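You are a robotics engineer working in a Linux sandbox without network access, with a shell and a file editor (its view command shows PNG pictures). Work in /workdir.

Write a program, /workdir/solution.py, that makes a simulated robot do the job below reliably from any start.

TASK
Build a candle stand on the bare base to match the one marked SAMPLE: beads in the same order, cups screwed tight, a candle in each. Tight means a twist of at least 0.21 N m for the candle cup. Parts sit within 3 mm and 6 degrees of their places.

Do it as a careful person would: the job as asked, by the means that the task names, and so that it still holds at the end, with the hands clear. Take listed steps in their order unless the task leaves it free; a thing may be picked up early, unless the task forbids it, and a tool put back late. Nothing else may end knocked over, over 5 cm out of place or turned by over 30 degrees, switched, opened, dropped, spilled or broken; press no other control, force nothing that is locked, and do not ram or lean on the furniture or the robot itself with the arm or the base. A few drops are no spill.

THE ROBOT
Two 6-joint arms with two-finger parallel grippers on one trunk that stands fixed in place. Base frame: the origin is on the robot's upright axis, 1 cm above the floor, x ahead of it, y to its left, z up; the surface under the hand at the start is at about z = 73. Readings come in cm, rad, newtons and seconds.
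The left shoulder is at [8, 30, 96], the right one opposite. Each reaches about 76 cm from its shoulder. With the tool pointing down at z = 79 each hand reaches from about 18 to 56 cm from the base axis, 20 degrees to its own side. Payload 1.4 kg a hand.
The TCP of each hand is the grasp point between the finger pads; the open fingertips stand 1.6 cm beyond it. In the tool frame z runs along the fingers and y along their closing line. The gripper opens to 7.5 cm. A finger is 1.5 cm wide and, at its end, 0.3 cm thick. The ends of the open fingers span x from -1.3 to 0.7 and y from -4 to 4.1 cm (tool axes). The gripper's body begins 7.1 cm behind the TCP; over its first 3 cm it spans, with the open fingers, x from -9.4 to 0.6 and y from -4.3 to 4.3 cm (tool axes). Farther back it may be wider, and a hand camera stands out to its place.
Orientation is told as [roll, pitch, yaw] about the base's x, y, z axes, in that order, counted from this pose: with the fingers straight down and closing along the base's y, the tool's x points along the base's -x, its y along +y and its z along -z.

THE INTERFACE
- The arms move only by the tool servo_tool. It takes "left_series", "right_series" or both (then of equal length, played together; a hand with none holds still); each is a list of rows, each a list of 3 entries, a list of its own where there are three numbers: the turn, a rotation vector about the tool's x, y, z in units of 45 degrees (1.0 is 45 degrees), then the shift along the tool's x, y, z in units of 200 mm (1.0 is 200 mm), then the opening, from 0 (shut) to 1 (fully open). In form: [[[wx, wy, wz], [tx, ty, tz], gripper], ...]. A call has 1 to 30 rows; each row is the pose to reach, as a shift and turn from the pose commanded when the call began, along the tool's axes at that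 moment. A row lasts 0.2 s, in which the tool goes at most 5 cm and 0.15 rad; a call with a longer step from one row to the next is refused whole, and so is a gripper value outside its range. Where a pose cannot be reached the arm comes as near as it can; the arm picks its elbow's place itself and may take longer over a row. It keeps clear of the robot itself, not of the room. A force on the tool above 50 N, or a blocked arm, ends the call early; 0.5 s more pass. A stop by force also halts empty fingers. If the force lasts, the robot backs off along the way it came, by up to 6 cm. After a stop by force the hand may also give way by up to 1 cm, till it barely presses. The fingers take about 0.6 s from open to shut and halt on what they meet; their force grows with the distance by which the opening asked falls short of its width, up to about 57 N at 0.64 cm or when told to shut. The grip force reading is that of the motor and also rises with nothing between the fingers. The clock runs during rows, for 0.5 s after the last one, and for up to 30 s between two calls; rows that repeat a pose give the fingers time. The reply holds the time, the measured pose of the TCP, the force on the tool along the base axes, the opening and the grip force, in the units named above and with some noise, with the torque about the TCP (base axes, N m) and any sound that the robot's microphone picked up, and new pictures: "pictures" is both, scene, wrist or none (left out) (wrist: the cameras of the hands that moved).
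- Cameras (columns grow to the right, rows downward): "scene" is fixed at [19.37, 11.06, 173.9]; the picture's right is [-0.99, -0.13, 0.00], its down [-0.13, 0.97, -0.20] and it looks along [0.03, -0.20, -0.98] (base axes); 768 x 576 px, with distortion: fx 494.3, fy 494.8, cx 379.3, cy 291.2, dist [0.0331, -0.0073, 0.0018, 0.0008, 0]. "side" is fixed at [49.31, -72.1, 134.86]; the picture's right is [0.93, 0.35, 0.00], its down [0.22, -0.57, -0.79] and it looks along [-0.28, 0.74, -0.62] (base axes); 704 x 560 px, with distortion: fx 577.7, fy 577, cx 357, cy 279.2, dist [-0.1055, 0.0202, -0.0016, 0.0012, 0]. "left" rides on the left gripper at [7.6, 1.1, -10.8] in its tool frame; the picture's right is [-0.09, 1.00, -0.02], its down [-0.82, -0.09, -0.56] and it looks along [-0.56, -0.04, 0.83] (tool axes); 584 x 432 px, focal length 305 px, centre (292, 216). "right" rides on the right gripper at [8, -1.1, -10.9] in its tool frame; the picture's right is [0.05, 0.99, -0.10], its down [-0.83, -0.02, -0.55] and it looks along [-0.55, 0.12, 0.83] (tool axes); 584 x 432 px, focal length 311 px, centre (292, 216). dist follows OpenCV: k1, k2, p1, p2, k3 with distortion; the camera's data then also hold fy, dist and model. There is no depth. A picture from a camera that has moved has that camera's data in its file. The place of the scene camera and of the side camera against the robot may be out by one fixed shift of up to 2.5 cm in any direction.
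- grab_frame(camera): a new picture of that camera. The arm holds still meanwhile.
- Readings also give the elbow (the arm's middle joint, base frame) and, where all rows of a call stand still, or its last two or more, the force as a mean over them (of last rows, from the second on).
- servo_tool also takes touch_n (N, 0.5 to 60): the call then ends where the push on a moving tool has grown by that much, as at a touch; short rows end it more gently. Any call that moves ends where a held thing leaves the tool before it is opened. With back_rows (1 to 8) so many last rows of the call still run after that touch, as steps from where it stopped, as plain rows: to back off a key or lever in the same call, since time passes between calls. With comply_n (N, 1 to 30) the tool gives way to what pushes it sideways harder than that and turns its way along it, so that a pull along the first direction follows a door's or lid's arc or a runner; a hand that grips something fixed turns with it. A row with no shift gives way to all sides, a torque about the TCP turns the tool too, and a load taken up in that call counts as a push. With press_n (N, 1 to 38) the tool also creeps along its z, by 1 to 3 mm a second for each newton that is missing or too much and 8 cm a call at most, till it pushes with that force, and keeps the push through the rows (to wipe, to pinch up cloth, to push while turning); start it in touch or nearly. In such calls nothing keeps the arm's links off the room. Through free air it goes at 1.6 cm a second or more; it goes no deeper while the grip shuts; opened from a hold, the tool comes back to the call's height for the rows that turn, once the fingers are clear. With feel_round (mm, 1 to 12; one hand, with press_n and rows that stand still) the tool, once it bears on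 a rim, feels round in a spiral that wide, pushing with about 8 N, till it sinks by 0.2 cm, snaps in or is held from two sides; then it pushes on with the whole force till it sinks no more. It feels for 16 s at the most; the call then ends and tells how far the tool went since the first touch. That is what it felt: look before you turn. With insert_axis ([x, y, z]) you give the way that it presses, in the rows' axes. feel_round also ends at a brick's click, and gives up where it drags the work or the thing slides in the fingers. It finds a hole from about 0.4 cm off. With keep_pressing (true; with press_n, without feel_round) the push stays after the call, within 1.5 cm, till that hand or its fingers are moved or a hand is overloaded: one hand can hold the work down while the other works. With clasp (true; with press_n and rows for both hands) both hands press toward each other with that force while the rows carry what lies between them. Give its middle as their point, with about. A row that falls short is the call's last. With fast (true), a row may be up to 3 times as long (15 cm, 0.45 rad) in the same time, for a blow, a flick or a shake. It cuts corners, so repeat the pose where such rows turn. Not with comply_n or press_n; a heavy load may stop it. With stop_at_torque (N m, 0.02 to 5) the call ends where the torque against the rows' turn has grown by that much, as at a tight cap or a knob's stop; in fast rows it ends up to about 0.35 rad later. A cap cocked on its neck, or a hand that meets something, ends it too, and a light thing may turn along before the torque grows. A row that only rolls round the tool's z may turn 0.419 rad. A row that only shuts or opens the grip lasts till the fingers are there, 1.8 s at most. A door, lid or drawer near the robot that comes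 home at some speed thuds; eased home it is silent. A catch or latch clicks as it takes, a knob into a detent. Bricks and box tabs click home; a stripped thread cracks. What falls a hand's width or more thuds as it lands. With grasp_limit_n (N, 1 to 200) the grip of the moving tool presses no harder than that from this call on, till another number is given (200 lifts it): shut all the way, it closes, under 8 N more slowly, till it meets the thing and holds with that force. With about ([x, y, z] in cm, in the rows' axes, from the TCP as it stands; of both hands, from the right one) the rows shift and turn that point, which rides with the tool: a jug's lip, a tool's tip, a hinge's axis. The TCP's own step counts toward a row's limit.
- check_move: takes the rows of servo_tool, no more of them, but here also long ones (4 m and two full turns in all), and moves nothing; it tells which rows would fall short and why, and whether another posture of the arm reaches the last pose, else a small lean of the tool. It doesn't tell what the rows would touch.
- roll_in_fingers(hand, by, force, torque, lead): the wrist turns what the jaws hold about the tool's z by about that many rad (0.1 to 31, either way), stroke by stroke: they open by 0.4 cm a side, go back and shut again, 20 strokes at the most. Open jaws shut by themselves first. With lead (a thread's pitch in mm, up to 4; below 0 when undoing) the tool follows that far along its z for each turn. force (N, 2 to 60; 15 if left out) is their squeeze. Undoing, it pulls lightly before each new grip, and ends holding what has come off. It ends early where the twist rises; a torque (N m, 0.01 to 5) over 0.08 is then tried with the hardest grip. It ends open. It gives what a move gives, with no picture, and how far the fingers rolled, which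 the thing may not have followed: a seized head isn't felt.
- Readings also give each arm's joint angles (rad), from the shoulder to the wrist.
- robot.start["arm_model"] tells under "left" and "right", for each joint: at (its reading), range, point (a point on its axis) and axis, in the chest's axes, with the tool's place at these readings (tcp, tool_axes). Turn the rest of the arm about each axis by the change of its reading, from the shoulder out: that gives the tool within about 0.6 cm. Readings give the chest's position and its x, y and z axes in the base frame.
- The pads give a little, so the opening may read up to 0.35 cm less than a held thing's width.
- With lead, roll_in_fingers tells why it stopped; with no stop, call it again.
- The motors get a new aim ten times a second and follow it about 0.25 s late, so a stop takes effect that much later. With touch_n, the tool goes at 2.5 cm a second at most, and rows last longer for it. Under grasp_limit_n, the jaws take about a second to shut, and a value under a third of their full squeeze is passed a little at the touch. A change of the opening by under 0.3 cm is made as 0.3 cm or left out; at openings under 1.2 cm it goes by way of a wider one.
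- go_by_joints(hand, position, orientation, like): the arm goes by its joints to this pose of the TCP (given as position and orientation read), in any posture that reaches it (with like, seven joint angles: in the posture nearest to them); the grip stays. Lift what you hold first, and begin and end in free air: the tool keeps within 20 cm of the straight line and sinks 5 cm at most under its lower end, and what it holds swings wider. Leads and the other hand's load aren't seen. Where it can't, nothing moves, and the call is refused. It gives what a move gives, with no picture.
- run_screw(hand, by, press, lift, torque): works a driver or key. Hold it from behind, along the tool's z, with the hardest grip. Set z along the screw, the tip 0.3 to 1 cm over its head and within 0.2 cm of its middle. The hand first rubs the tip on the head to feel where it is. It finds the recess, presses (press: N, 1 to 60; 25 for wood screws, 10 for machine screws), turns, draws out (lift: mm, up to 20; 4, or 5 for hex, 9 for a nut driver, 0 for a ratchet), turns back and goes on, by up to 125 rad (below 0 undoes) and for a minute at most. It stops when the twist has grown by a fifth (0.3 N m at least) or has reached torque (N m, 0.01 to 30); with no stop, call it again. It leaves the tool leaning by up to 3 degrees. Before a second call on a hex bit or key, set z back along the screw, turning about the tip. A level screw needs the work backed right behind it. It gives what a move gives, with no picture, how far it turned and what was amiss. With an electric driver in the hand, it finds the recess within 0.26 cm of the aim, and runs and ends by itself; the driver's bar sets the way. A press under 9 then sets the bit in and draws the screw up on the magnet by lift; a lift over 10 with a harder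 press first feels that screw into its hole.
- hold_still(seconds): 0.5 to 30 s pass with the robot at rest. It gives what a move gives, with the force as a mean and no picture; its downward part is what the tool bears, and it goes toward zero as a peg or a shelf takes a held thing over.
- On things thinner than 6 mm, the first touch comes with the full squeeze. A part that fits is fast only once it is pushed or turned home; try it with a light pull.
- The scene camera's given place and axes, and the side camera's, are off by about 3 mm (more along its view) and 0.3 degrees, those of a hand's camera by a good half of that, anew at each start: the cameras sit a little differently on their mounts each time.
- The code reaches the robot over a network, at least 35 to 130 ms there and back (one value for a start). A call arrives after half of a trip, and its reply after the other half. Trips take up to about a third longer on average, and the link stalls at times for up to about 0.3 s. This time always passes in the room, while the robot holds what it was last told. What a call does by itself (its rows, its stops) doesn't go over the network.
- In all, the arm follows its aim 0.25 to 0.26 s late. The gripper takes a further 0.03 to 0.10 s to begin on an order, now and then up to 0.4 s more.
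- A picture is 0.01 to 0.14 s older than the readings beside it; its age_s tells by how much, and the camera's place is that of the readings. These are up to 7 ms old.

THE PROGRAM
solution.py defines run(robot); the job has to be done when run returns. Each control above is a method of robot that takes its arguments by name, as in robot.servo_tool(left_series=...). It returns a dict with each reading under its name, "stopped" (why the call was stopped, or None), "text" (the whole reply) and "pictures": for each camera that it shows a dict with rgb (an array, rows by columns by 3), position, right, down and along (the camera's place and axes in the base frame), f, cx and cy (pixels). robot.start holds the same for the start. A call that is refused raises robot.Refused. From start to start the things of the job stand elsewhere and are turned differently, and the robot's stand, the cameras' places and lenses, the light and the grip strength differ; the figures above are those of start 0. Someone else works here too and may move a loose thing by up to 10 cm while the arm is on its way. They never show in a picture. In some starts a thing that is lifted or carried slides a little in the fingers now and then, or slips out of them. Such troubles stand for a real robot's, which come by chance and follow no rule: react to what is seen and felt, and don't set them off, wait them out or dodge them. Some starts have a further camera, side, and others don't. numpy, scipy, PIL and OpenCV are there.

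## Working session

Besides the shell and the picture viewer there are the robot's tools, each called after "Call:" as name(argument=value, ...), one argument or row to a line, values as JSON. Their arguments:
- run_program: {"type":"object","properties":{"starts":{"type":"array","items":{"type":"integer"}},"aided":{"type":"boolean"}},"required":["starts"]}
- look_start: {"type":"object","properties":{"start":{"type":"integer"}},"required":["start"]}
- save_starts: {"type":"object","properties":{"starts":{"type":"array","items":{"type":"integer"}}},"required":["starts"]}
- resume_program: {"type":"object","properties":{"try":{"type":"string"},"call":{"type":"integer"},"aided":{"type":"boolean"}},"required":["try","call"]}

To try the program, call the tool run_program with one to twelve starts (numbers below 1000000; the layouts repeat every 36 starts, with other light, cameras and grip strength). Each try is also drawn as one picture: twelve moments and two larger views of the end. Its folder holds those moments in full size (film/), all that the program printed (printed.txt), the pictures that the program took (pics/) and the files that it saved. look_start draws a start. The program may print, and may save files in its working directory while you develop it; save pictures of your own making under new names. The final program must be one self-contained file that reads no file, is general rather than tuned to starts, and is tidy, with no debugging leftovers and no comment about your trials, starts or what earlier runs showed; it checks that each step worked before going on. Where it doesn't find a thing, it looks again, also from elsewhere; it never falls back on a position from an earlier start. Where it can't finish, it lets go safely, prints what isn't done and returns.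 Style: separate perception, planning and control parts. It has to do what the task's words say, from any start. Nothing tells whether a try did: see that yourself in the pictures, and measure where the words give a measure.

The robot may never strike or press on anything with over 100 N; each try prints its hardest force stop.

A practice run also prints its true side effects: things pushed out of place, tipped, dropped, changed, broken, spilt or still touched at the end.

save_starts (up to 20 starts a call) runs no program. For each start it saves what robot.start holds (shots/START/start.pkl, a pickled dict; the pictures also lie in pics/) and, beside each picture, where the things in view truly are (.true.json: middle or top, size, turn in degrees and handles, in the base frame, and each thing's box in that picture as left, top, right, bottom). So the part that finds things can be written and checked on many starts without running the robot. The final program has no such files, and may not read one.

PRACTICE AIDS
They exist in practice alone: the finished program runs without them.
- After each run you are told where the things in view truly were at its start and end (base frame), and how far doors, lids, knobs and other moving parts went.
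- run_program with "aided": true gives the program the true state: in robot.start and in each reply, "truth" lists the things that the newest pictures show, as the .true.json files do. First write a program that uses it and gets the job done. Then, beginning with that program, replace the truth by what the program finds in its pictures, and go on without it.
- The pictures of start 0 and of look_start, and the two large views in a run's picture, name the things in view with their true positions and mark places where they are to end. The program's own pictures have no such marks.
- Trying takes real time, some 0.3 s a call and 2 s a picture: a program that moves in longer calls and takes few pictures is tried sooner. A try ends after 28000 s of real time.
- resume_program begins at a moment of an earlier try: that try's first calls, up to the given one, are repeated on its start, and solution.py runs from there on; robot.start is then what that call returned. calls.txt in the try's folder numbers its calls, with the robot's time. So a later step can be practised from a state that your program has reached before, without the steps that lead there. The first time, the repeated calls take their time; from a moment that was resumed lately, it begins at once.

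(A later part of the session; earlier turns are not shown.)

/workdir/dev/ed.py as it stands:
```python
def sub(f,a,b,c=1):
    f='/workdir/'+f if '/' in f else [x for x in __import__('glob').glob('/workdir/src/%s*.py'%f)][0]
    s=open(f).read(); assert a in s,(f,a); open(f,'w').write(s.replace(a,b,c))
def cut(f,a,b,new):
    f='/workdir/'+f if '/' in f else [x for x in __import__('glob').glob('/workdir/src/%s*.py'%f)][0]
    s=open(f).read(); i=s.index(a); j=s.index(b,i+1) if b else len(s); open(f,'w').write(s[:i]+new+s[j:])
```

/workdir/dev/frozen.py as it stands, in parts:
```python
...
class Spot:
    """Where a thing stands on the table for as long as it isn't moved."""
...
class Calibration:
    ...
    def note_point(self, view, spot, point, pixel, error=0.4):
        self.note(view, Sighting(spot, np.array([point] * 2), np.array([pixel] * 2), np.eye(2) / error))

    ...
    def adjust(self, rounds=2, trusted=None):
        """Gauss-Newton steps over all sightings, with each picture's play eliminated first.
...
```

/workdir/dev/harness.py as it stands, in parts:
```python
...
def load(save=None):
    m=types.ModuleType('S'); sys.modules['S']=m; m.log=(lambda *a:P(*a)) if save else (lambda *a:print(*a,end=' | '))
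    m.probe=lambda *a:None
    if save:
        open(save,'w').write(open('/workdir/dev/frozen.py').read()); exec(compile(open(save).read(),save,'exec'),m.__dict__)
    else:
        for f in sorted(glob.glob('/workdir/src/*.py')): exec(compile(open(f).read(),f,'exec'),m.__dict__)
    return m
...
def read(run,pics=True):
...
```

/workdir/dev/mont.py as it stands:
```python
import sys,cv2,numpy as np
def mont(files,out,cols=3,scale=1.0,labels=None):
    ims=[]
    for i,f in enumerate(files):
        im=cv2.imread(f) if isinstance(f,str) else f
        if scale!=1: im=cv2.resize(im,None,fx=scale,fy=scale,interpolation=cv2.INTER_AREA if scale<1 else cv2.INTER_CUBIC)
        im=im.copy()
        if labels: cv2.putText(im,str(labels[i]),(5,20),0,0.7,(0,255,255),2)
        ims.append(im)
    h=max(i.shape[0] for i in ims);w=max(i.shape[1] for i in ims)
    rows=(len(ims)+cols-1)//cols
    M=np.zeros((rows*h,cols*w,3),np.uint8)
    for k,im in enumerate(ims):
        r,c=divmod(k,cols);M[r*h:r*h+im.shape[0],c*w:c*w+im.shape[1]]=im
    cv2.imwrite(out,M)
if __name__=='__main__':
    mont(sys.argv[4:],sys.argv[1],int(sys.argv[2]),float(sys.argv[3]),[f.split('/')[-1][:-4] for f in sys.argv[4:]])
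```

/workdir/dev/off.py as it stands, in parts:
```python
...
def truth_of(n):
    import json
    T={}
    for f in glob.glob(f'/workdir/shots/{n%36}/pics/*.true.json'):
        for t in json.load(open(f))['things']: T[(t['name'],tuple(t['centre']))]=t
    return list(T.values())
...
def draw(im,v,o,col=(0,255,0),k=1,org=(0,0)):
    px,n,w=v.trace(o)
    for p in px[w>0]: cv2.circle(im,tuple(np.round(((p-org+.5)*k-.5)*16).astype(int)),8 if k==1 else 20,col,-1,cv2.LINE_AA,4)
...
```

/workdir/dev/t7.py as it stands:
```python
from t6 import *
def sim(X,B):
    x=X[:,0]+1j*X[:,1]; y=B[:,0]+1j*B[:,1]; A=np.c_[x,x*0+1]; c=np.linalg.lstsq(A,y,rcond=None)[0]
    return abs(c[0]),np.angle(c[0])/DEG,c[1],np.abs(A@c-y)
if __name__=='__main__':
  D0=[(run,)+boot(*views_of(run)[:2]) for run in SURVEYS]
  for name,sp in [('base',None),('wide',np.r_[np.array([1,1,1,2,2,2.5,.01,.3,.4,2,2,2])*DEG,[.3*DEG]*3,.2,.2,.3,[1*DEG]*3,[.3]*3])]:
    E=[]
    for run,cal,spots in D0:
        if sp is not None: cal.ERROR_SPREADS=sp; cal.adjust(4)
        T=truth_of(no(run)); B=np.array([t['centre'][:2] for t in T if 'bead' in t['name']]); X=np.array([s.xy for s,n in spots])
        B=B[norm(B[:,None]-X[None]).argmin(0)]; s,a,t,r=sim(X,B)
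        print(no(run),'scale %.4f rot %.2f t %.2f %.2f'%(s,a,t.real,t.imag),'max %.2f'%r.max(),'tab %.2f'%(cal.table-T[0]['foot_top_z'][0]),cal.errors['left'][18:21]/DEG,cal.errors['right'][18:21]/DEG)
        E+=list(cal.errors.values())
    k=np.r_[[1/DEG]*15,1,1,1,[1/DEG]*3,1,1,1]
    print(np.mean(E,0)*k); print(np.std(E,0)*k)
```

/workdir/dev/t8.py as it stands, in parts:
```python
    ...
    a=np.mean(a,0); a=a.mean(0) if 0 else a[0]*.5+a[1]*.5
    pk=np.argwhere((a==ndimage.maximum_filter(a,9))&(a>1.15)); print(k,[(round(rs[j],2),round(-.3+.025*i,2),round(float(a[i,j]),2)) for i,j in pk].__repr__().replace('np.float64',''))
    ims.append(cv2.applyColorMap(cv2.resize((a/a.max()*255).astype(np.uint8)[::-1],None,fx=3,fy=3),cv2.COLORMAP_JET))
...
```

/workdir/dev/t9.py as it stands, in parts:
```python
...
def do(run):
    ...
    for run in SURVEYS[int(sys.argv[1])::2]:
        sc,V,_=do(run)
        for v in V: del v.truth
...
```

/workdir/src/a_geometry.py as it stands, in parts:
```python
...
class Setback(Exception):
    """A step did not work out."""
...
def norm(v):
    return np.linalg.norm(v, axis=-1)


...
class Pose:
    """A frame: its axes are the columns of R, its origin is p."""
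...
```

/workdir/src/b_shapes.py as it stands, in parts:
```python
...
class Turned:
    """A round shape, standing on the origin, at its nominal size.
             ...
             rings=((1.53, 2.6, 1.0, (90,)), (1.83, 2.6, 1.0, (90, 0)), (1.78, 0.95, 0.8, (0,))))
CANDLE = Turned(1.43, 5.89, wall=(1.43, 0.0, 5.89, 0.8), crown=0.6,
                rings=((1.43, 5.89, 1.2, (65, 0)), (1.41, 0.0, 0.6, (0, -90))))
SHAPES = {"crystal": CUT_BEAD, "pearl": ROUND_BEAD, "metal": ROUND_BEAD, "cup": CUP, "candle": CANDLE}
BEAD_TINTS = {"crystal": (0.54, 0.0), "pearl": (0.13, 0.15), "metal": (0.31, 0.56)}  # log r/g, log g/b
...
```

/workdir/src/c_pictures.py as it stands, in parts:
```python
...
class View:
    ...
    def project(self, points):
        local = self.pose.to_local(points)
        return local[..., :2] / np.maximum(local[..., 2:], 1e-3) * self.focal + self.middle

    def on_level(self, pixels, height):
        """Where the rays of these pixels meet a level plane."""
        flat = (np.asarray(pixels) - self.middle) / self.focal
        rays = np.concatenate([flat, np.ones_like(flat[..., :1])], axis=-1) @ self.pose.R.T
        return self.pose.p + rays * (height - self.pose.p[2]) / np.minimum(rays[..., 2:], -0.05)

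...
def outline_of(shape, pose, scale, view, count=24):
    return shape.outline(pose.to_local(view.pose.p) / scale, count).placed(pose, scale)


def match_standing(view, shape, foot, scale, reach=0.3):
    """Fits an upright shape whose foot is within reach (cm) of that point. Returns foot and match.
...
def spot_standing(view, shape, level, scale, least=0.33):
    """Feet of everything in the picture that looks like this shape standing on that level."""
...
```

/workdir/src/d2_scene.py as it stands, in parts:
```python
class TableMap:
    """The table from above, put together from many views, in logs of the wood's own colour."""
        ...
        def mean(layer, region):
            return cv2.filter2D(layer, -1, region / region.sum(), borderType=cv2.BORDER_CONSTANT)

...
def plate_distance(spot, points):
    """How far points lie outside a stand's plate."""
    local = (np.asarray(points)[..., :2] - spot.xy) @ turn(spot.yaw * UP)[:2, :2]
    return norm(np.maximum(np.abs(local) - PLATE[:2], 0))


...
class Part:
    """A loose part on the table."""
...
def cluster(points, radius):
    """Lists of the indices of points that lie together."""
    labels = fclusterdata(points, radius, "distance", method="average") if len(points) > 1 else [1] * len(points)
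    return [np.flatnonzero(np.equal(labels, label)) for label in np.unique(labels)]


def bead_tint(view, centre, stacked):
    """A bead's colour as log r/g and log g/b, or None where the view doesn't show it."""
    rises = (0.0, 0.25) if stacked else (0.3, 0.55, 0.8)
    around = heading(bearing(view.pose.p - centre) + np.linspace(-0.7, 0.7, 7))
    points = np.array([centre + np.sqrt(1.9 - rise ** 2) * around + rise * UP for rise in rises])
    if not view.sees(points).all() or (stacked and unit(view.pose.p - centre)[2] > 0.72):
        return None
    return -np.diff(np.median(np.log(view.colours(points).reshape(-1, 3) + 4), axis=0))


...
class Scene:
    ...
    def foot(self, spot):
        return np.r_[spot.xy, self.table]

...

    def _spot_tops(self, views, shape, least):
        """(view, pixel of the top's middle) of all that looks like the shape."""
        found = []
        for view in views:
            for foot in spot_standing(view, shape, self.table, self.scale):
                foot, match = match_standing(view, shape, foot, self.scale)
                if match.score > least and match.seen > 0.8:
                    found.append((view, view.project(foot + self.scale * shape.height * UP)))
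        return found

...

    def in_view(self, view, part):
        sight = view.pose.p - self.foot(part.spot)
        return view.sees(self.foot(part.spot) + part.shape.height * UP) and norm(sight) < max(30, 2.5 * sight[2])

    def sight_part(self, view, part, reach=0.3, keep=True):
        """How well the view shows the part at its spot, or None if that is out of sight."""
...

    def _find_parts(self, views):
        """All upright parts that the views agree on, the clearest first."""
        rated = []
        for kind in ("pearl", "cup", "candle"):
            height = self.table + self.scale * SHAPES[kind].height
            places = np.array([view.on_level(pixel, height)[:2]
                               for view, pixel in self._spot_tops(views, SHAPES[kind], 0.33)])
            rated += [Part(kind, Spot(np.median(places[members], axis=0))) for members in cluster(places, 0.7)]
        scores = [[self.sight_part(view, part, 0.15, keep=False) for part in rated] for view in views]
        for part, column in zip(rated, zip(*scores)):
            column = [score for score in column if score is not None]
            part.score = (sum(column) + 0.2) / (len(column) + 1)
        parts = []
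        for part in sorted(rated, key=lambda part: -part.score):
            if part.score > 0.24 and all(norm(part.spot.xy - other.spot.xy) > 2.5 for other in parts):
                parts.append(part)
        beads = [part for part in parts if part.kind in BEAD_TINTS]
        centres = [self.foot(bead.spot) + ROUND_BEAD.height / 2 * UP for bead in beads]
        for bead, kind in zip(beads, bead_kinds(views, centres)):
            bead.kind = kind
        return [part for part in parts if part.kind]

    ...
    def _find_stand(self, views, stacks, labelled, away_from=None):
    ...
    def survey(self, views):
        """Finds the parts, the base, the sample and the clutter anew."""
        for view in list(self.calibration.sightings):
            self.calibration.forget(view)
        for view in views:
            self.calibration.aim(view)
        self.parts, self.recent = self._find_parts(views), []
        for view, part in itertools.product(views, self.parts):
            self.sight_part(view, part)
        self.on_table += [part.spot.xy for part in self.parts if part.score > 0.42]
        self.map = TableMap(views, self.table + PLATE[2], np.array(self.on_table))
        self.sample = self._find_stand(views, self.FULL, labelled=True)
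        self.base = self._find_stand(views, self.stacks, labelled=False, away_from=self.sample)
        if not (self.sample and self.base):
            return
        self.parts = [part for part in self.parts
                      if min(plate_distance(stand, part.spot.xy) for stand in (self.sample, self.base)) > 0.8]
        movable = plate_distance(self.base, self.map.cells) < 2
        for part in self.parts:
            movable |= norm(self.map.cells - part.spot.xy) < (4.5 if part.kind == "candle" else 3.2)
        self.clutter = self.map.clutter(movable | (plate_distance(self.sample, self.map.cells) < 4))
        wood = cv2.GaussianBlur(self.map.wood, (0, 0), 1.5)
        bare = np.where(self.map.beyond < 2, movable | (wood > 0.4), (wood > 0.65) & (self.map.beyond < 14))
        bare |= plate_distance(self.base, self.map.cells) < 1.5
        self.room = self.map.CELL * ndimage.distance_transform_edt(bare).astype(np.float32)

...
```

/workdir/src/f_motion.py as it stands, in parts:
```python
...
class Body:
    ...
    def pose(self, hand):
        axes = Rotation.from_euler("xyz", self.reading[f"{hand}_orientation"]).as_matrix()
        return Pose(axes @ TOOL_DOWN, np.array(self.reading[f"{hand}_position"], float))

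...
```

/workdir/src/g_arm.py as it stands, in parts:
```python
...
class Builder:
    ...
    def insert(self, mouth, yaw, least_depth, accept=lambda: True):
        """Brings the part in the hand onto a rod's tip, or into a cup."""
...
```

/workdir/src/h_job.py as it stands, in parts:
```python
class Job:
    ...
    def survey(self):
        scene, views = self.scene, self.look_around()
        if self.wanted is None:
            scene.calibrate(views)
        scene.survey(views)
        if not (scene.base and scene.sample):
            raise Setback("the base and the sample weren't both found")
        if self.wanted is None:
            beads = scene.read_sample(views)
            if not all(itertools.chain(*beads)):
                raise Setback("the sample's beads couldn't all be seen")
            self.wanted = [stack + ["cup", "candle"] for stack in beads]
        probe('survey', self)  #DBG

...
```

```bash
cd /workdir && cat dev/off.py dev/live.py; cat > dev/t42.py <<'EOF'
from off import *
for run in sorted(glob.glob('runs/01[78]*')):
    L=read(run); T={}
    for _,_,rep in L[:80]:
        for t in rep.get('truth') or []: T[t['name']]=t
    s=max(T['bare stand base']['size'])/23.08 if 'bare stand base' in T else 1
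    print(run,'%.3f'%s,[(k[:9],np.round(np.array(v['size'])/s,2).tolist()) for k,v in T.items() if k in('wax candle','candle cup','pearl bead')])
EOF
python3 dev/t42.py
```

```text
import sys; sys.path.insert(0,'/workdir/dev')
from harness import *
S=load()
from S import *
from mont import mont
def views_of(run,upto=None,cover=True):
    L=read(run); last={}; V=[]
    class R: start=L[0][2]
    b=Body(R)
    for n,(name,kw,rep) in enumerate(L):
        if upto and len(V)>=upto: break
        if name=='grab_frame':
            h=kw['camera']
            if h in HANDS:
                v=View(rep['pictures'][h],h,b.mounts[h],b.joints(h)); v.width=b.width(h); cover and (v.cover_shelf(b.chains[h].shelf),v.cover_fingers(v.width)); v.n=n; v.truth=rep.get('truth'); V.append(v)
        else: b.reading.update(rep)
    return b,V,L
def truth_of(n):
    import json
    T={}
    for f in glob.glob(f'/workdir/shots/{n%36}/pics/*.true.json'):
        for t in json.load(open(f))['things']: T[(t['name'],tuple(t['centre']))]=t
    return list(T.values())
def no(run): return int(run.split('start')[-1])
def bgr(v,g=.75): return (255*(v.rgb[...,::-1]/255.)**g).astype(np.uint8).copy()
def draw(im,v,o,col=(0,255,0),k=1,org=(0,0)):
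    px,n,w=v.trace(o)
    for p in px[w>0]: cv2.circle(im,tuple(np.round(((p-org+.5)*k-.5)*16).astype(int)),8 if k==1 else 20,col,-1,cv2.LINE_AA,4)
SURVEYS=['runs/009_start0','runs/009_start2']+sorted(glob.glob('runs/010_*'))+sorted(glob.glob('runs/01[78]_*'))
import sys; sys.path.insert(0,'/workdir/dev')
from harness import *
S=load('built.py')
from S import *
def main(robot,body=None):
    r=Rec(robot); vf=open('views.pkl','wb'); prev={}
    def probe(what,*a):
        if what=='look':
            arm,v,scores=a; sc=arm.scene
            low=['%s%s %.2f'%(p.kind[:3],np.round(p.spot.xy).astype(int),s) for p,s in scores.items() if p is not sc.base and s is not None and s<.3]
            b=scores.get(sc.base)
            P('   look #%d'%r.n,'base',b if b is None else '%.2f'%b,'n',sum(s is not None for s in scores.values()),'play',v.true_tool.p-sc.calibration.true_pose(arm.hand,v.tool).p,'tb %.2f sc %.3f'%(sc.table,sc.scale),*low)
            pickle.dump(dict(n=r.n,hand=arm.hand,pose=v.pose,true_tool=v.true_tool,load=arm.load,table=sc.table,scale=sc.scale,base=sc.base,sample=sc.sample,stacks=sc.stacks,parts=sc.parts,fn=[f.name for f in traceback.extract_stack()[-5:-1]]),vf); vf.flush()
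        if what=='cup':
            w=a[1]; h=w.arm.hand; T=r.last.get('truth') or []; T=T['things'] if isinstance(T,dict) else T
            c=min([t for t in T if 'cup' in t['name']],key=lambda t:norm(w.arm.pose.p-t['centre']),default=None); b=[t for t in T if 'bare' in t['name']]
            P('   cup #%d'%r.n,a[0],'%.0f d %.1f dz %.2f'%(w.angle/DEG,w.depth,w.arm.pose.p[2]-w.start.p[2]),r.last[h+'_force'],r.last[h+'_wrist_torque'][2],*(['T',c['centre'][2],c['yaw'],c['tilt']] if c else []),*([b[0]['centre'][:2],b[0]['yaw'],b[0]['tilt']] if b else []))
        if what=='survey':
            j=a[0]; sc=j.scene
            P('SURVEY #%d'%r.n,len(sc.parts),' '.join('%s%.2f'%(p.kind[:2],p.score) for p in sc.parts),'/'.join(''.join((k or '?')[0] for k in w) for w in j.wanted),'tb %.2f sc %.3f'%(sc.table,sc.scale))
    S.probe=probe; t=time.time()
    try: (body or S.run)(r)
    except Exception: P(traceback.format_exc()[-1500:])
    P('END calls %d t %.0f real %.0f'%(r.n,r.last['t'],time.time()-t))
runs/017_start41 0.966 [('pearl bea', [2.79, 2.79, 2.07]), ('wax candl', [2.9, 2.9, 6.52]), ('candle cu', [3.73, 3.73, 2.59])]
runs/017_start48 0.997 [('pearl bea', [2.81, 2.81, 2.11]), ('wax candl', [2.91, 2.91, 6.52]), ('candle cu', [3.71, 3.71, 2.61])]
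runs/017_start73 0.966 [('pearl bea', [2.79, 2.79, 2.07]), ('wax candl', [2.9, 2.9, 6.52]), ('candle cu', [3.73, 3.73, 2.59])]
runs/017_start74 1.001 [('pearl bea', [2.8, 2.8, 2.1]), ('wax candl', [2.9, 2.9, 6.59]), ('candle cu', [3.8, 3.8, 2.6])]
runs/017_start75 0.966 [('pearl bea', [2.79, 2.79, 2.07]), ('wax candl', [2.9, 2.9, 6.52]), ('candle cu', [3.73, 3.73, 2.59])]
runs/017_start78 1.040 [('pearl bea', [2.79, 2.79, 2.12]), ('wax candl', [2.88, 2.88, 6.54]), ('candle cu', [3.75, 3.75, 2.6])]
runs/018_start101 1.036 [('pearl bea', [2.8, 2.8, 2.12]), ('wax candl', [2.9, 2.9, 6.57]), ('candle cu', [3.77, 3.77, 2.61])]
runs/018_start109 0.966 [('pearl bea', [2.79, 2.79, 2.07]), ('wax candl', [2.9, 2.9, 6.52]), ('candle cu', [3.73, 3.73, 2.59])]
runs/018_start111 0.966 [('pearl bea', [2.79, 2.79, 2.07]), ('wax candl', [2.9, 2.9, 6.52]), ('candle cu', [3.73, 3.73, 2.59])]
runs/018_start114 1.040 [('pearl bea', [2.79, 2.79, 2.12]), ('wax candl', [2.88, 2.88, 6.54]), ('candle cu', [3.75, 3.75, 2.6])]
runs/018_start77 0.966 [('pearl bea', [2.79, 2.79, 2.07]), ('wax candl', [2.9, 2.9, 6.52]), ('candle cu', [3.73, 3.73, 2.59])]
runs/018_start79 0.984 [('pearl bea', [2.75, 2.75, 2.14]), ('wax candl', [2.85, 2.85, 6.51]), ('candle cu', [3.76, 3.76, 2.64])]
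runs/018_start81 0.962 [('pearl bea', [2.81, 2.81, 2.08]), ('wax candl', [2.91, 2.91, 6.55]), ('candle cu', [3.74, 3.74, 2.6])]
runs/018_start82 1.018 [('pearl bea', [2.75, 2.75, 2.16]), ('wax candl', [2.85, 2.85, 6.58]), ('candle cu', [3.73, 3.73, 2.55])]
runs/018_start84 0.997 [('pearl bea', [2.81, 2.81, 2.11]), ('wax candl', [2.91, 2.91, 6.52]), ('candle cu', [3.71, 3.71, 2.61])]
runs/018_start85 0.984 [('pearl bea', [2.75, 2.75, 2.14]), ('wax candl', [2.85, 2.85, 6.51]), ('candle cu', [3.76, 3.76, 2.64])]
runs/018_start86 1.018 [('pearl bea', [2.75, 2.75, 2.16]), ('wax candl', [2.85, 2.85, 6.58]), ('candle cu', [3.73, 3.73, 2.55])]
runs/018_start93 1.023 [('pearl bea', [2.84, 2.84, 2.15]), ('wax candl', [2.93, 2.93, 6.55]), ('candle cu', [3.72, 3.72, 2.64])]
```

```bash
cd /workdir && cat > dev/t43.py <<'EOF'
from t9 import *
S.log=lambda *a:0
def mk(R,H,rf=None): return S.Turned(R,H,wall=(R,0.0,H,0.8),crown=.5,rings=((R,H,1.2,(65,0)),(rf or R,0.0,0.6,(0,-90))))
def setc(c): S.CANDLE=c; S.SHAPES['candle']=c
for r in sys.argv[1:]:
    setc(mk(1.445,6.0)); sc,V,_=do('runs/018_start'+r)
    C=[p for p in sc.parts if p.kind=='candle']
    for R in (1.40,1.425,1.45,1.475):
        row=[]
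        for H in (5.8,5.9,6.0,6.1,6.2,6.3):
            setc(mk(R,H)); row.append(np.mean([s for v in V for p in C if (s:=sc.sight_part(v,p,.15,False)) is not None]))
        print(R,np.array(row))
    setc(mk(1.445,6.0)); ims=[]
    for v in V:
        for p in C:
            if sc.in_view(v,p) and norm(v.pose.p-sc.foot(p.spot))<42 and len(ims)<12:
                o=outline_of(S.CANDLE,Pose(np.eye(3),sc.foot(p.spot)),sc.scale,v); c=v.project(sc.foot(p.spot)+3*UP); org=np.round(c-35).astype(int)
                if org.min()<0 or org[0]>510 or org[1]>360: continue
                im=cv2.resize(bgr(v)[org[1]:org[1]+70,org[0]:org[0]+70],None,fx=4,fy=4,interpolation=cv2.INTER_CUBIC); draw(im,v,o,k=4,org=org); ims.append(im)
    cv2.imwrite('view/c%s.png'%r,np.vstack([np.hstack(ims[k:k+4]) for k in range(0,len(ims)//4*4,4)]))
EOF
(timeout 550 python3 dev/t43.py 84 82 > /tmp/a.txt 2>&1 &  timeout 550 python3 dev/t43.py 86 79 > /tmp/b.txt 2>&1; wait); cat /tmp/a.txt /tmp/b.txt
```

```text
84 33s 14 can 0.37 cry 0.47 cup 0.39 met 0.53 pea 0.46 err 0.16 base 0.03 -0.4 sc 1.001 cp/mpcm/cp []
1.4 [0.56 0.62 0.63 0.64 0.61 0.46]
1.425 [0.61 0.69 0.7  0.69 0.67 0.52]
1.45 [0.65 0.74 0.74 0.72 0.68 0.53]
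1.475 [0.67 0.75 0.73 0.7  0.66 0.5 ]
82 34s 11 cry 0.41 cup 0.39 met 0.44 pea 0.43 err 0.15 base 0.06 -0.3 sc 0.998 cp/mpcm/cp ['candle[ 21. -77.] 0.30', 'candle[ 21. -84.] 0.29', 'cup[104.  36.] 0.28']
1.4 [0.27 0.16 0.16 0.   0.   0.17]
1.425 [0.13 0.13 0.12 0.13 0.13 0.13]
1.45 [0.   0.13 0.13 0.14 0.13 0.14]
1.475 [0.23 0.36 0.36 0.36 0.36 0.37]
Traceback (most recent call last):
  File "/workdir/dev/t43.py", line 20, in <module>
    cv2.imwrite('view/c%s.png'%r,np.vstack([np.hstack(ims[k:k+4]) for k in range(0,len(ims)//4*4,4)]))
                                 ~~~~~~~~~^^^^^^^^^^^^^^^^^^^^^^^^^^^^^^^^^^^^^^^^^^^^^^^^^^^^^^^^^^^
ValueError: need at least one array to concatenate
86 29s 14 can 0.49 cry 0.51 cup 0.35 met 0.37 pea 0.49 err 0.19 base 0.01 -0.1 sc 1.001 cp/mpcm/cp []
1.4 [0.61 0.6  0.61 0.62 0.61 0.46]
1.425 [0.69 0.68 0.69 0.68 0.66 0.5 ]
1.45 [0.75 0.72 0.72 0.69 0.67 0.51]
1.475 [0.76 0.72 0.7  0.67 0.64 0.51]
79 31s 14 can 0.39 cry 0.50 cup 0.42 met 0.50 pea 0.49 err 0.13 base 0.05 -0.5 sc 1.000 cp/mpcm/cp []
1.4 [0.61 0.65 0.66 0.67 0.67 0.51]
1.425 [0.71 0.73 0.74 0.73 0.72 0.55]
1.45 [0.73 0.77 0.76 0.74 0.72 0.56]
1.475 [0.73 0.75 0.72 0.7  0.66 0.49]
```

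View /workdir/view/c84.png

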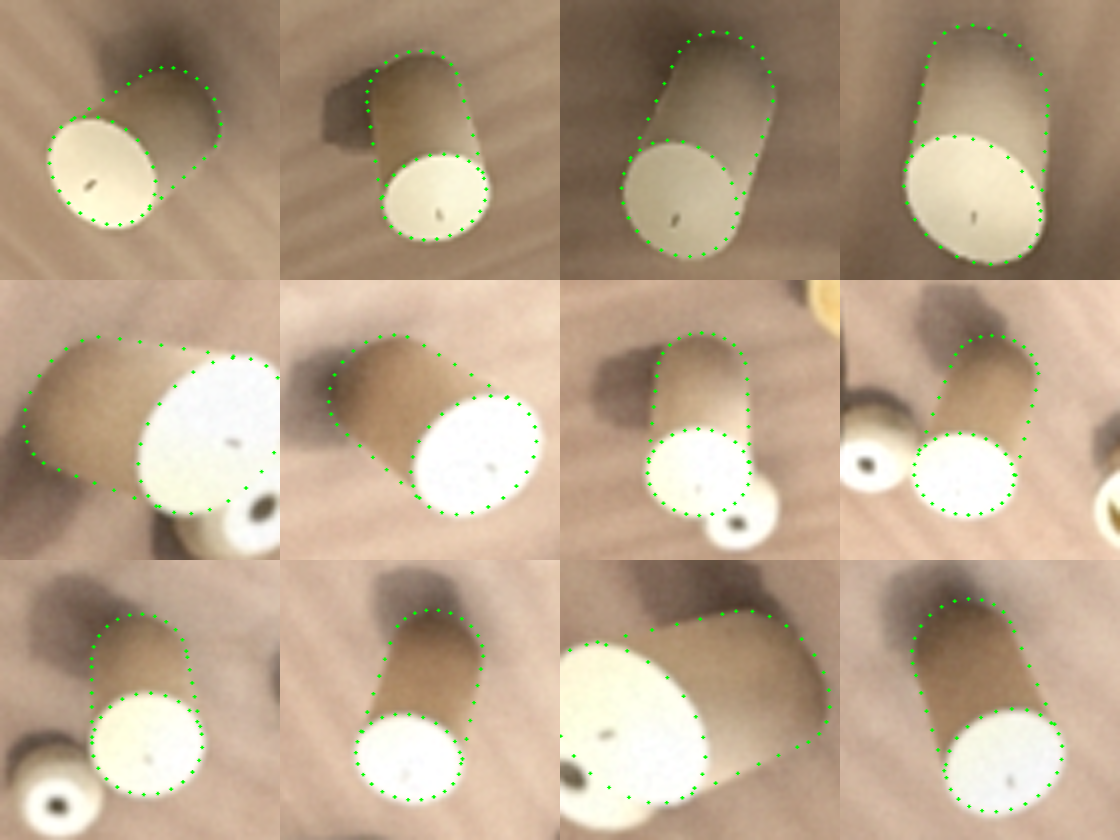

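```bash
cd /workdir && cat > /tmp/e.py <<'EOF'
import sys; sys.path.insert(0,'/workdir/dev')
from ed import *
cut('b_','CANDLE = Turned','SHAPES =','''CANDLE = Turned(1.44, 5.92, wall=(1.44, 0.0, 5.92, 0.8), crown=0.6,
                rings=((1.44, 5.92, 1.2, (65, 0)), (1.42, 0.0, 0.6, (0, -90))))
''')
sub('d2','def bead_tint(view','''def common_shift(first, second, most=4.5):
    """The small shift that lays the most groups of the second points on groups of the first."""
    first, second = ([points[members].mean(axis=0) for members in cluster(points, 1.0) if len(members) > 1]
                     for points in (first, second))
    shifts = [a - b for a in first for b in second if norm(a - b) < most]
    return max(shifts, key=lambda shift: np.sum(norm(shifts - shift) < 1.0) - norm(shift) / most, default=0.0)


def bead_tint(view''')
cut('d2','    def _spot_tops(','    def in_view(','''    def _spot_tops(self, views, least):
        """(view, pixel of the top's middle, kind) of all that looks like an upright part."""
        tops = []
        for view in views:
            rated = []
            for kind in ("pearl", "cup", "candle"):
                for foot in spot_standing(view, SHAPES[kind], self.table, self.scale):
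                    foot, match = match_standing(view, SHAPES[kind], foot, self.scale)
                    if match.score > least and match.seen > 0.8:
                        rated.append((match.score, view.project(foot + self.scale * SHAPES[kind].height * UP), kind))
            tops += [(view, pixel, kind) for score, pixel, kind in rated
                     if not any(other > score and norm(at - pixel) < 8 for other, at, _ in rated)]
        if not tops:
            raise Setback("no loose part was seen")
        return tops

    def _places(self, tops):
        """Where the tops stand on the table; a third number keeps the shapes far apart."""
        heights = [self.scale * SHAPES[kind].height for _, _, kind in tops]
        return np.array([view.on_level(pixel, self.table + height) * [1, 1, 99]
                         for (view, pixel, _), height in zip(tops, heights)]).reshape(-1, 3)

    def calibrate(self, views):
        """A first calibration from the loose parts: of each hand alone, then of both together."""
        tops = self._spot_tops(views, 0.42)
        if len(tops) < 20:
            raise Setback("too few parts were seen")
        right = np.array([view.hand == "right" for view, _, _ in tops])
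        for radius, together in ((2.5, False), (2.0, False), (2.0, True), (1.5, True), (1.0, True)):
            places = self._places(tops)
            shift = common_shift(places[~right], places[right]) if together else 9999 * UP
            self.calibration.sightings = {}
            for members in cluster(places + right[:, None] * shift, radius):
                spot = Spot(places[members, :2].mean(axis=0))
                for view, pixel, kind in (tops[k] for k in members if len(members) > 1):
                    self.calibration.note_point(view, spot, SHAPES[kind].height * UP, pixel)
            self.calibration.adjust(5)
            for view in views:
                self.calibration.aim(view)
        self.calibration.sightings = {}

''')
sub('d2','''        if not tops:
            raise Setback("no loose part was seen")
''','')
cut('d2','    def _find_parts(','        scores = [[self.sight_part','''    def _find_parts(self, views, tops):
        """All upright parts that the views agree on, the clearest first."""
        places = self._places(tops)
        rated = [Part(tops[members[0]][2], Spot(np.median(places[members, :2], axis=0)))
                 for members in cluster(places, 0.7)]
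''')
cut('d2','''        self.parts, self.recent = self._find_parts(views), []''','''        movable = plate_distance(self.base''','''        tops, self.recent = self._spot_tops(views, 0.33), []
        first = self._find_parts(views, tops)
        for view, part in itertools.product(views, first):
            self.sight_part(view, part)
        self.on_table += [part.spot.xy for part in first if part.score > 0.42]
        self.map = TableMap(views, self.table + PLATE[2], np.array(self.on_table))
        self.sample = self._find_stand(views, self.FULL, labelled=True)
        self.base = self._find_stand(views, self.stacks, labelled=False, away_from=self.sample)
        if not (self.sample and self.base):
            raise Setback("the base and the sample weren't both found")
        self.parts = [part for part in self._find_parts(views, tops)
                      if min(plate_distance(stand, part.spot.xy) for stand in (self.sample, self.base)) > 0.8]
        for part in self.parts:
            part.spot = next((each.spot for each in first if norm(each.spot.xy - part.spot.xy) < 0.3), part.spot)
''')
sub('h_','''        if not (scene.base and scene.sample):
            raise Setback("the base and the sample weren't both found")
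''','')
EOF
python3 /tmp/e.py
sed -i 's/        sc,V,_=do(run)/        try: sc,V,_=do(run)\n        except Exception as e: print(run,"ERR",repr(e)); continue/' dev/t9.py
(python3 -u dev/t9.py 0 > /tmp/a.txt 2>&1 &  python3 -u dev/t9.py 1 > /tmp/b.txt 2>&1; wait); cat /tmp/a.txt /tmp/b.txt
```

```text
0.48 0.60 0 27s 14 can 0.71 cry 0.58 cup 0.52 met 0.63 pea 0.62 err 0.07 base 0.03 0.2 sc 0.998 cp/mpcm/cp []
0.40 0.59 37 22s 14 can 0.70 cry 0.47 cup 0.29 met 0.57 pea 0.48 err 0.17 base 0.04 -0.2 sc 1.002 cp/mpcm/cp []
0.33 0.58 41 25s 14 can 0.69 cry 0.52 cup 0.49 met 0.58 pea 0.47 err 0.08 base 0.01 0.1 sc 1.002 cp/mpcm/cp []
0.37 0.61 44 24s 14 can 0.74 cry 0.52 cup 0.48 met 0.52 pea 0.60 err 0.10 base 0.02 -0.1 sc 1.003 cp/mpcm/cp []
0.40 0.64 48 24s 14 can 0.75 cry 0.56 cup 0.49 met 0.54 pea 0.56 err 0.08 base 0.01 -0.4 sc 1.005 cp/mpcm/cp []
0.40 0.57 54 21s 13 can 0.67 cry 0.48 cup 0.47 met 0.61 pea 0.56 err 0.11 base 0.03 -0.1 sc 1.003 cp/mpcm/cp []
0.43 0.65 59 23s 14 can 0.77 cry 0.55 cup 0.38 met 0.35 pea 0.48 err 0.17 base 0.01 0.2 sc 1.003 cp/mpcm/cp ['candle[ 35. -68.] 0.33', 'candle[ 38. -54.] 0.26']
0.33 0.58 41 29s 14 can 0.69 cry 0.50 cup 0.50 met 0.59 pea 0.51 err 0.06 base 0.01 0.1 sc 1.002 cp/mpcm/cp ['candle[ 30. -74.] 0.32']
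0.44 0.62 73 24s 14 can 0.74 cry 0.58 cup 0.45 met 0.58 pea 0.55 err 0.13 base 0.02 -0.2 sc 1.002 cp/mpcm/cp ['candle[ 35. -68.] 0.31', 'candle[ 38. -75.] 0.31']
0.39 0.66 75 29s 14 can 0.66 cry 0.59 cup 0.56 met 0.57 pea 0.59 err 0.07 base 0.08 0.3 sc 1.005 cp/mpcm/cp ['candle[ 31. -73.] 0.31', 'candle[ 32. -76.] 0.30', 'cup[81. 15.] 0.24']
0.43 0.60 101 35s 14 can 0.70 cry 0.46 cup 0.49 met 0.56 pea 0.58 err 0.11 base 0.05 0.3 sc 1.000 cp/mpcm/cp ['cup[94. 74.] 0.28']
0.42 0.61 111 37s 14 can 0.65 cry 0.53 cup 0.50 met 0.55 pea 0.59 err 0.08 base 0.08 0.5 sc 1.004 cp/mpcm/cp ['candle[ 18. -46.] 0.26']
0.34 0.61 77 39s 14 can 0.74 cry 0.54 cup 0.54 met 0.54 pea 0.57 err 0.07 base 0.01 0.1 sc 1.001 cp/mpcm/cp ['candle[ 31. -84.] 0.32', 'candle[ 29. -77.] 0.32']
0.38 0.57 81 37s 14 can 0.68 cry 0.51 cup 0.44 met 0.50 pea 0.57 err 0.09 base 0.03 -0.4 sc 0.998 cp/mpcm/cp ['candle[ 28. -70.] 0.33', 'candle[ 29. -77.] 0.32']
0.41 0.60 84 37s 14 can 0.66 cry 0.51 cup 0.48 met 0.59 pea 0.55 err 0.07 base 0.03 -0.3 sc 1.003 cp/mpcm/cp []
0.38 0.61 86 34s 13 can 0.72 cry 0.53 cup 0.32 met 0.41 pea 0.52 err 0.19 base 0.01 -0.1 sc 1.003 cp/mpcm/cp []
0.40 0.58 2 26s 14 can 0.68 cry 0.48 cup 0.39 met 0.57 pea 0.63 err 0.10 base 0.01 -0.3 sc 1.000 cp/mpcm/cp ['cup[83. 62.] 0.27']
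0.40 0.60 39 24s 14 can 0.67 cry 0.53 cup 0.52 met 0.52 pea 0.56 err 0.08 base 0.09 0.4 sc 1.005 cp/mpcm/cp []
0.31 0.51 42 25s 14 can 0.71 cry 0.49 cup 0.55 met 0.41 pea 0.54 err 0.07 base 0.01 0.1 sc 1.001 cp/mpcm/cp []
0.43 0.60 47 25s 14 can 0.71 cry 0.53 cup 0.52 met 0.41 pea 0.58 err 0.12 base 0.05 -0.1 sc 1.001 cp/mpcm/cp ['candle[ 27. -59.] 0.24']
0.40 0.65 50 24s 14 can 0.74 cry 0.50 cup 0.39 met 0.51 pea 0.51 err 0.17 base 0.03 -0.0 sc 1.003 cp/mpcm/cp ['candle[92. 42.] 0.26']
0.40 0.63 57 24s 14 can 0.68 cry 0.46 cup 0.45 met 0.54 pea 0.58 err 0.15 base 0.04 -0.2 sc 1.004 cp/mpcm/cp []
0.41 0.56 65 22s 14 can 0.71 cry 0.50 cup 0.54 met 0.49 pea 0.51 err 0.17 base 0.06 0.3 sc 0.998 cp/mpcm/cp []
0.41 0.65 48 28s 14 can 0.75 cry 0.54 cup 0.52 met 0.54 pea 0.56 err 0.08 base 0.02 -0.4 sc 1.004 cp/mpcm/cp []
0.41 0.53 74 25s 14 can 0.67 cry 0.45 cup 0.34 met 0.51 pea 0.51 err 0.09 base 0.03 -0.2 sc 1.002 cp/mpcm/cp ['candle[ 32. -71.] 0.31']
0.49 0.61 78 27s 14 can 0.71 cry 0.53 cup 0.54 met 0.42 pea 0.52 err 0.09 base 0.04 0.2 sc 1.000 cp/mpcm/cp ['candle[ 38. -69.] 0.33', 'candle[62. 49.] 0.27', 'candle[ 35. -66.] 0.26']
0.42 0.66 109 33s 14 can 0.74 cry 0.59 cup 0.53 met 0.62 pea 0.54 err 0.06 base 0.05 -0.1 sc 1.001 cp/mpcm/cp []
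0.48 0.53 114 34s 14 can 0.71 cry 0.46 cup 0.47 met 0.42 pea 0.55 err 0.06 base 0.03 0.0 sc 1.000 cp/mpcm/cp ['candle[ 43. -72.] 0.32']
0.43 0.60 79 33s 14 can 0.69 cry 0.53 cup 0.42 met 0.56 pea 0.53 err 0.07 base 0.03 -0.5 sc 1.000 cp/mpcm/cp []
0.45 0.54 82 36s 14 can 0.71 cry 0.53 cup 0.49 met 0.51 pea 0.59 err 0.11 base 0.06 -0.3 sc 1.000 cp/mpcm/cp ['cup[104.  36.] 0.30']
0.47 0.57 85 35s 14 can 0.67 cry 0.59 cup 0.52 met 0.57 pea 0.56 err 0.09 base 0.08 -0.0 sc 1.001 cp/mpcm/cp ['cup[74. 95.] 0.27']
0.45 0.68 93 37s 14 can 0.71 cry 0.58 cup 0.50 met 0.61 pea 0.62 err 0.13 base 0.07 -0.2 sc 1.004 cp/mpcm/cp ['candle[ 32. -82.] 0.33', 'candle[109.   3.] 0.27']
```

```bash
cd /workdir && cat > dev/t44.py <<'EOF'
from t7 import *
ims=[]
for r in sys.argv[1:]:
    sc,V,_=pickle.load(open('/tmp/sc%s.pkl'%r,'rb')); T=truth_of(no(r))
    B=np.array([t['centre'][:2] for t in T if 'bead' in t['name']]); X=np.array([p.spot.xy for p in sc.parts if p.kind in BEAD_TINTS][:7])
    s,a,t0,_=sim(B[norm(B[:,None]-X[None]).argmin(0)],X); tr=lambda p:(lambda z:np.array([z.real,z.imag]))(s*np.exp(1j*a*DEG)*complex(*p)+t0)
    for t in T:
        if 'stand' in t['name']: continue
        xy=tr(t['centre'][:2]); p=min(sc.parts,key=lambda p:norm(p.spot.xy-xy))
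        if norm(p.spot.xy-xy)>.6 or p.score<.36:
            kind='cup' if 'cup' in t['name'] else 'candle' if 'wax' in t['name'] else t['name'].split()[0]
            q=Part(kind,Spot(xy)); q2=Part('pearl' if kind in BEAD_TINTS else kind,Spot(xy))
            print(r,kind,xy,[(v.hand[0],round(x,2),round(sc.sight_part(v,q,.4,False) or 0,2)) for v in V if (x:=sc.sight_part(v,q2,.15,False)) is not None])
            n=0
            for v in V:
                if sc.in_view(v,q) and n<8:
                    o=outline_of(q.shape,Pose(np.eye(3),sc.foot(q.spot)),sc.scale,v); c=v.project(sc.foot(q.spot)+1.5*UP); org=np.round(c-25).astype(int)
                    im=cv2.copyMakeBorder(bgr(v),50,50,50,50,0); im=cv2.resize(im[org[1]+50:org[1]+100,org[0]+50:org[0]+100],None,fx=3,fy=3,interpolation=cv2.INTER_CUBIC); draw(im,v,o,k=3,org=org); ims.append(im); n+=1
            ims+=[ims[0]*0]*(8-n)
cv2.imwrite('view/a.png',np.vstack([np.hstack(ims[k:k+8]) for k in range(0,len(ims),8)]))
EOF
python3 dev/t44.py 018_start86 010_start54 010_start37 017_start74 | sed 's/np.float64//g'
```

```text
018_start86 cup [66.04 19.91] [('l', 0.0, (0.34)), ('l', (0.4), (0.39)), ('l', (0.48), (0.48)), ('l', 0.0, (0.37)), ('r', 0.0, (0.4)), ('r', 0.0, (0.47))]
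018_start86 cup [72.42  0.45] [('l', 0.0, (0.37)), ('l', 0.0, (0.39)), ('l', 0.0, 0), ('l', 0.0, (0.37)), ('l', 0.0, (0.34)), ('l', 0.0, (0.37)), ('l', (0.37), (0.37)), ('r', 0.0, (0.45)), ('r', (0.39), (0.39)), ('r', (0.41), (0.42)), ('r', (0.58), (0.58)), ('r', (0.54), (0.55)), ('r', (0.46), (0.46))]
010_start54 pearl [43.62 46.89] [('l', (0.69), (0.69))]Traceback (most recent call last):
  File "/workdir/dev/t44.py", line 13, in <module>
    print(r,kind,xy,[(v.hand[0],round(x,2),round(sc.sight_part(v,q,.4,False) or 0,2)) for v in V if (x:=sc.sight_part(v,q2,.15,False)) is not None])
                                                                                                        ~~~~~~~~~~~~~^^^^^^^^^^^^^^^^
  File "/workdir/src/d2_scene.py", line 207, in sight_part
    foot, top = self.foot(part.spot), part.shape.height * UP
                                      ^^^^^^^^^^
  File "/workdir/src/d2_scene.py", line 90, in shape
    return SHAPES[self.kind]
           ~~~~~~^^^^^^^^^^^
KeyError: 'earring'
```

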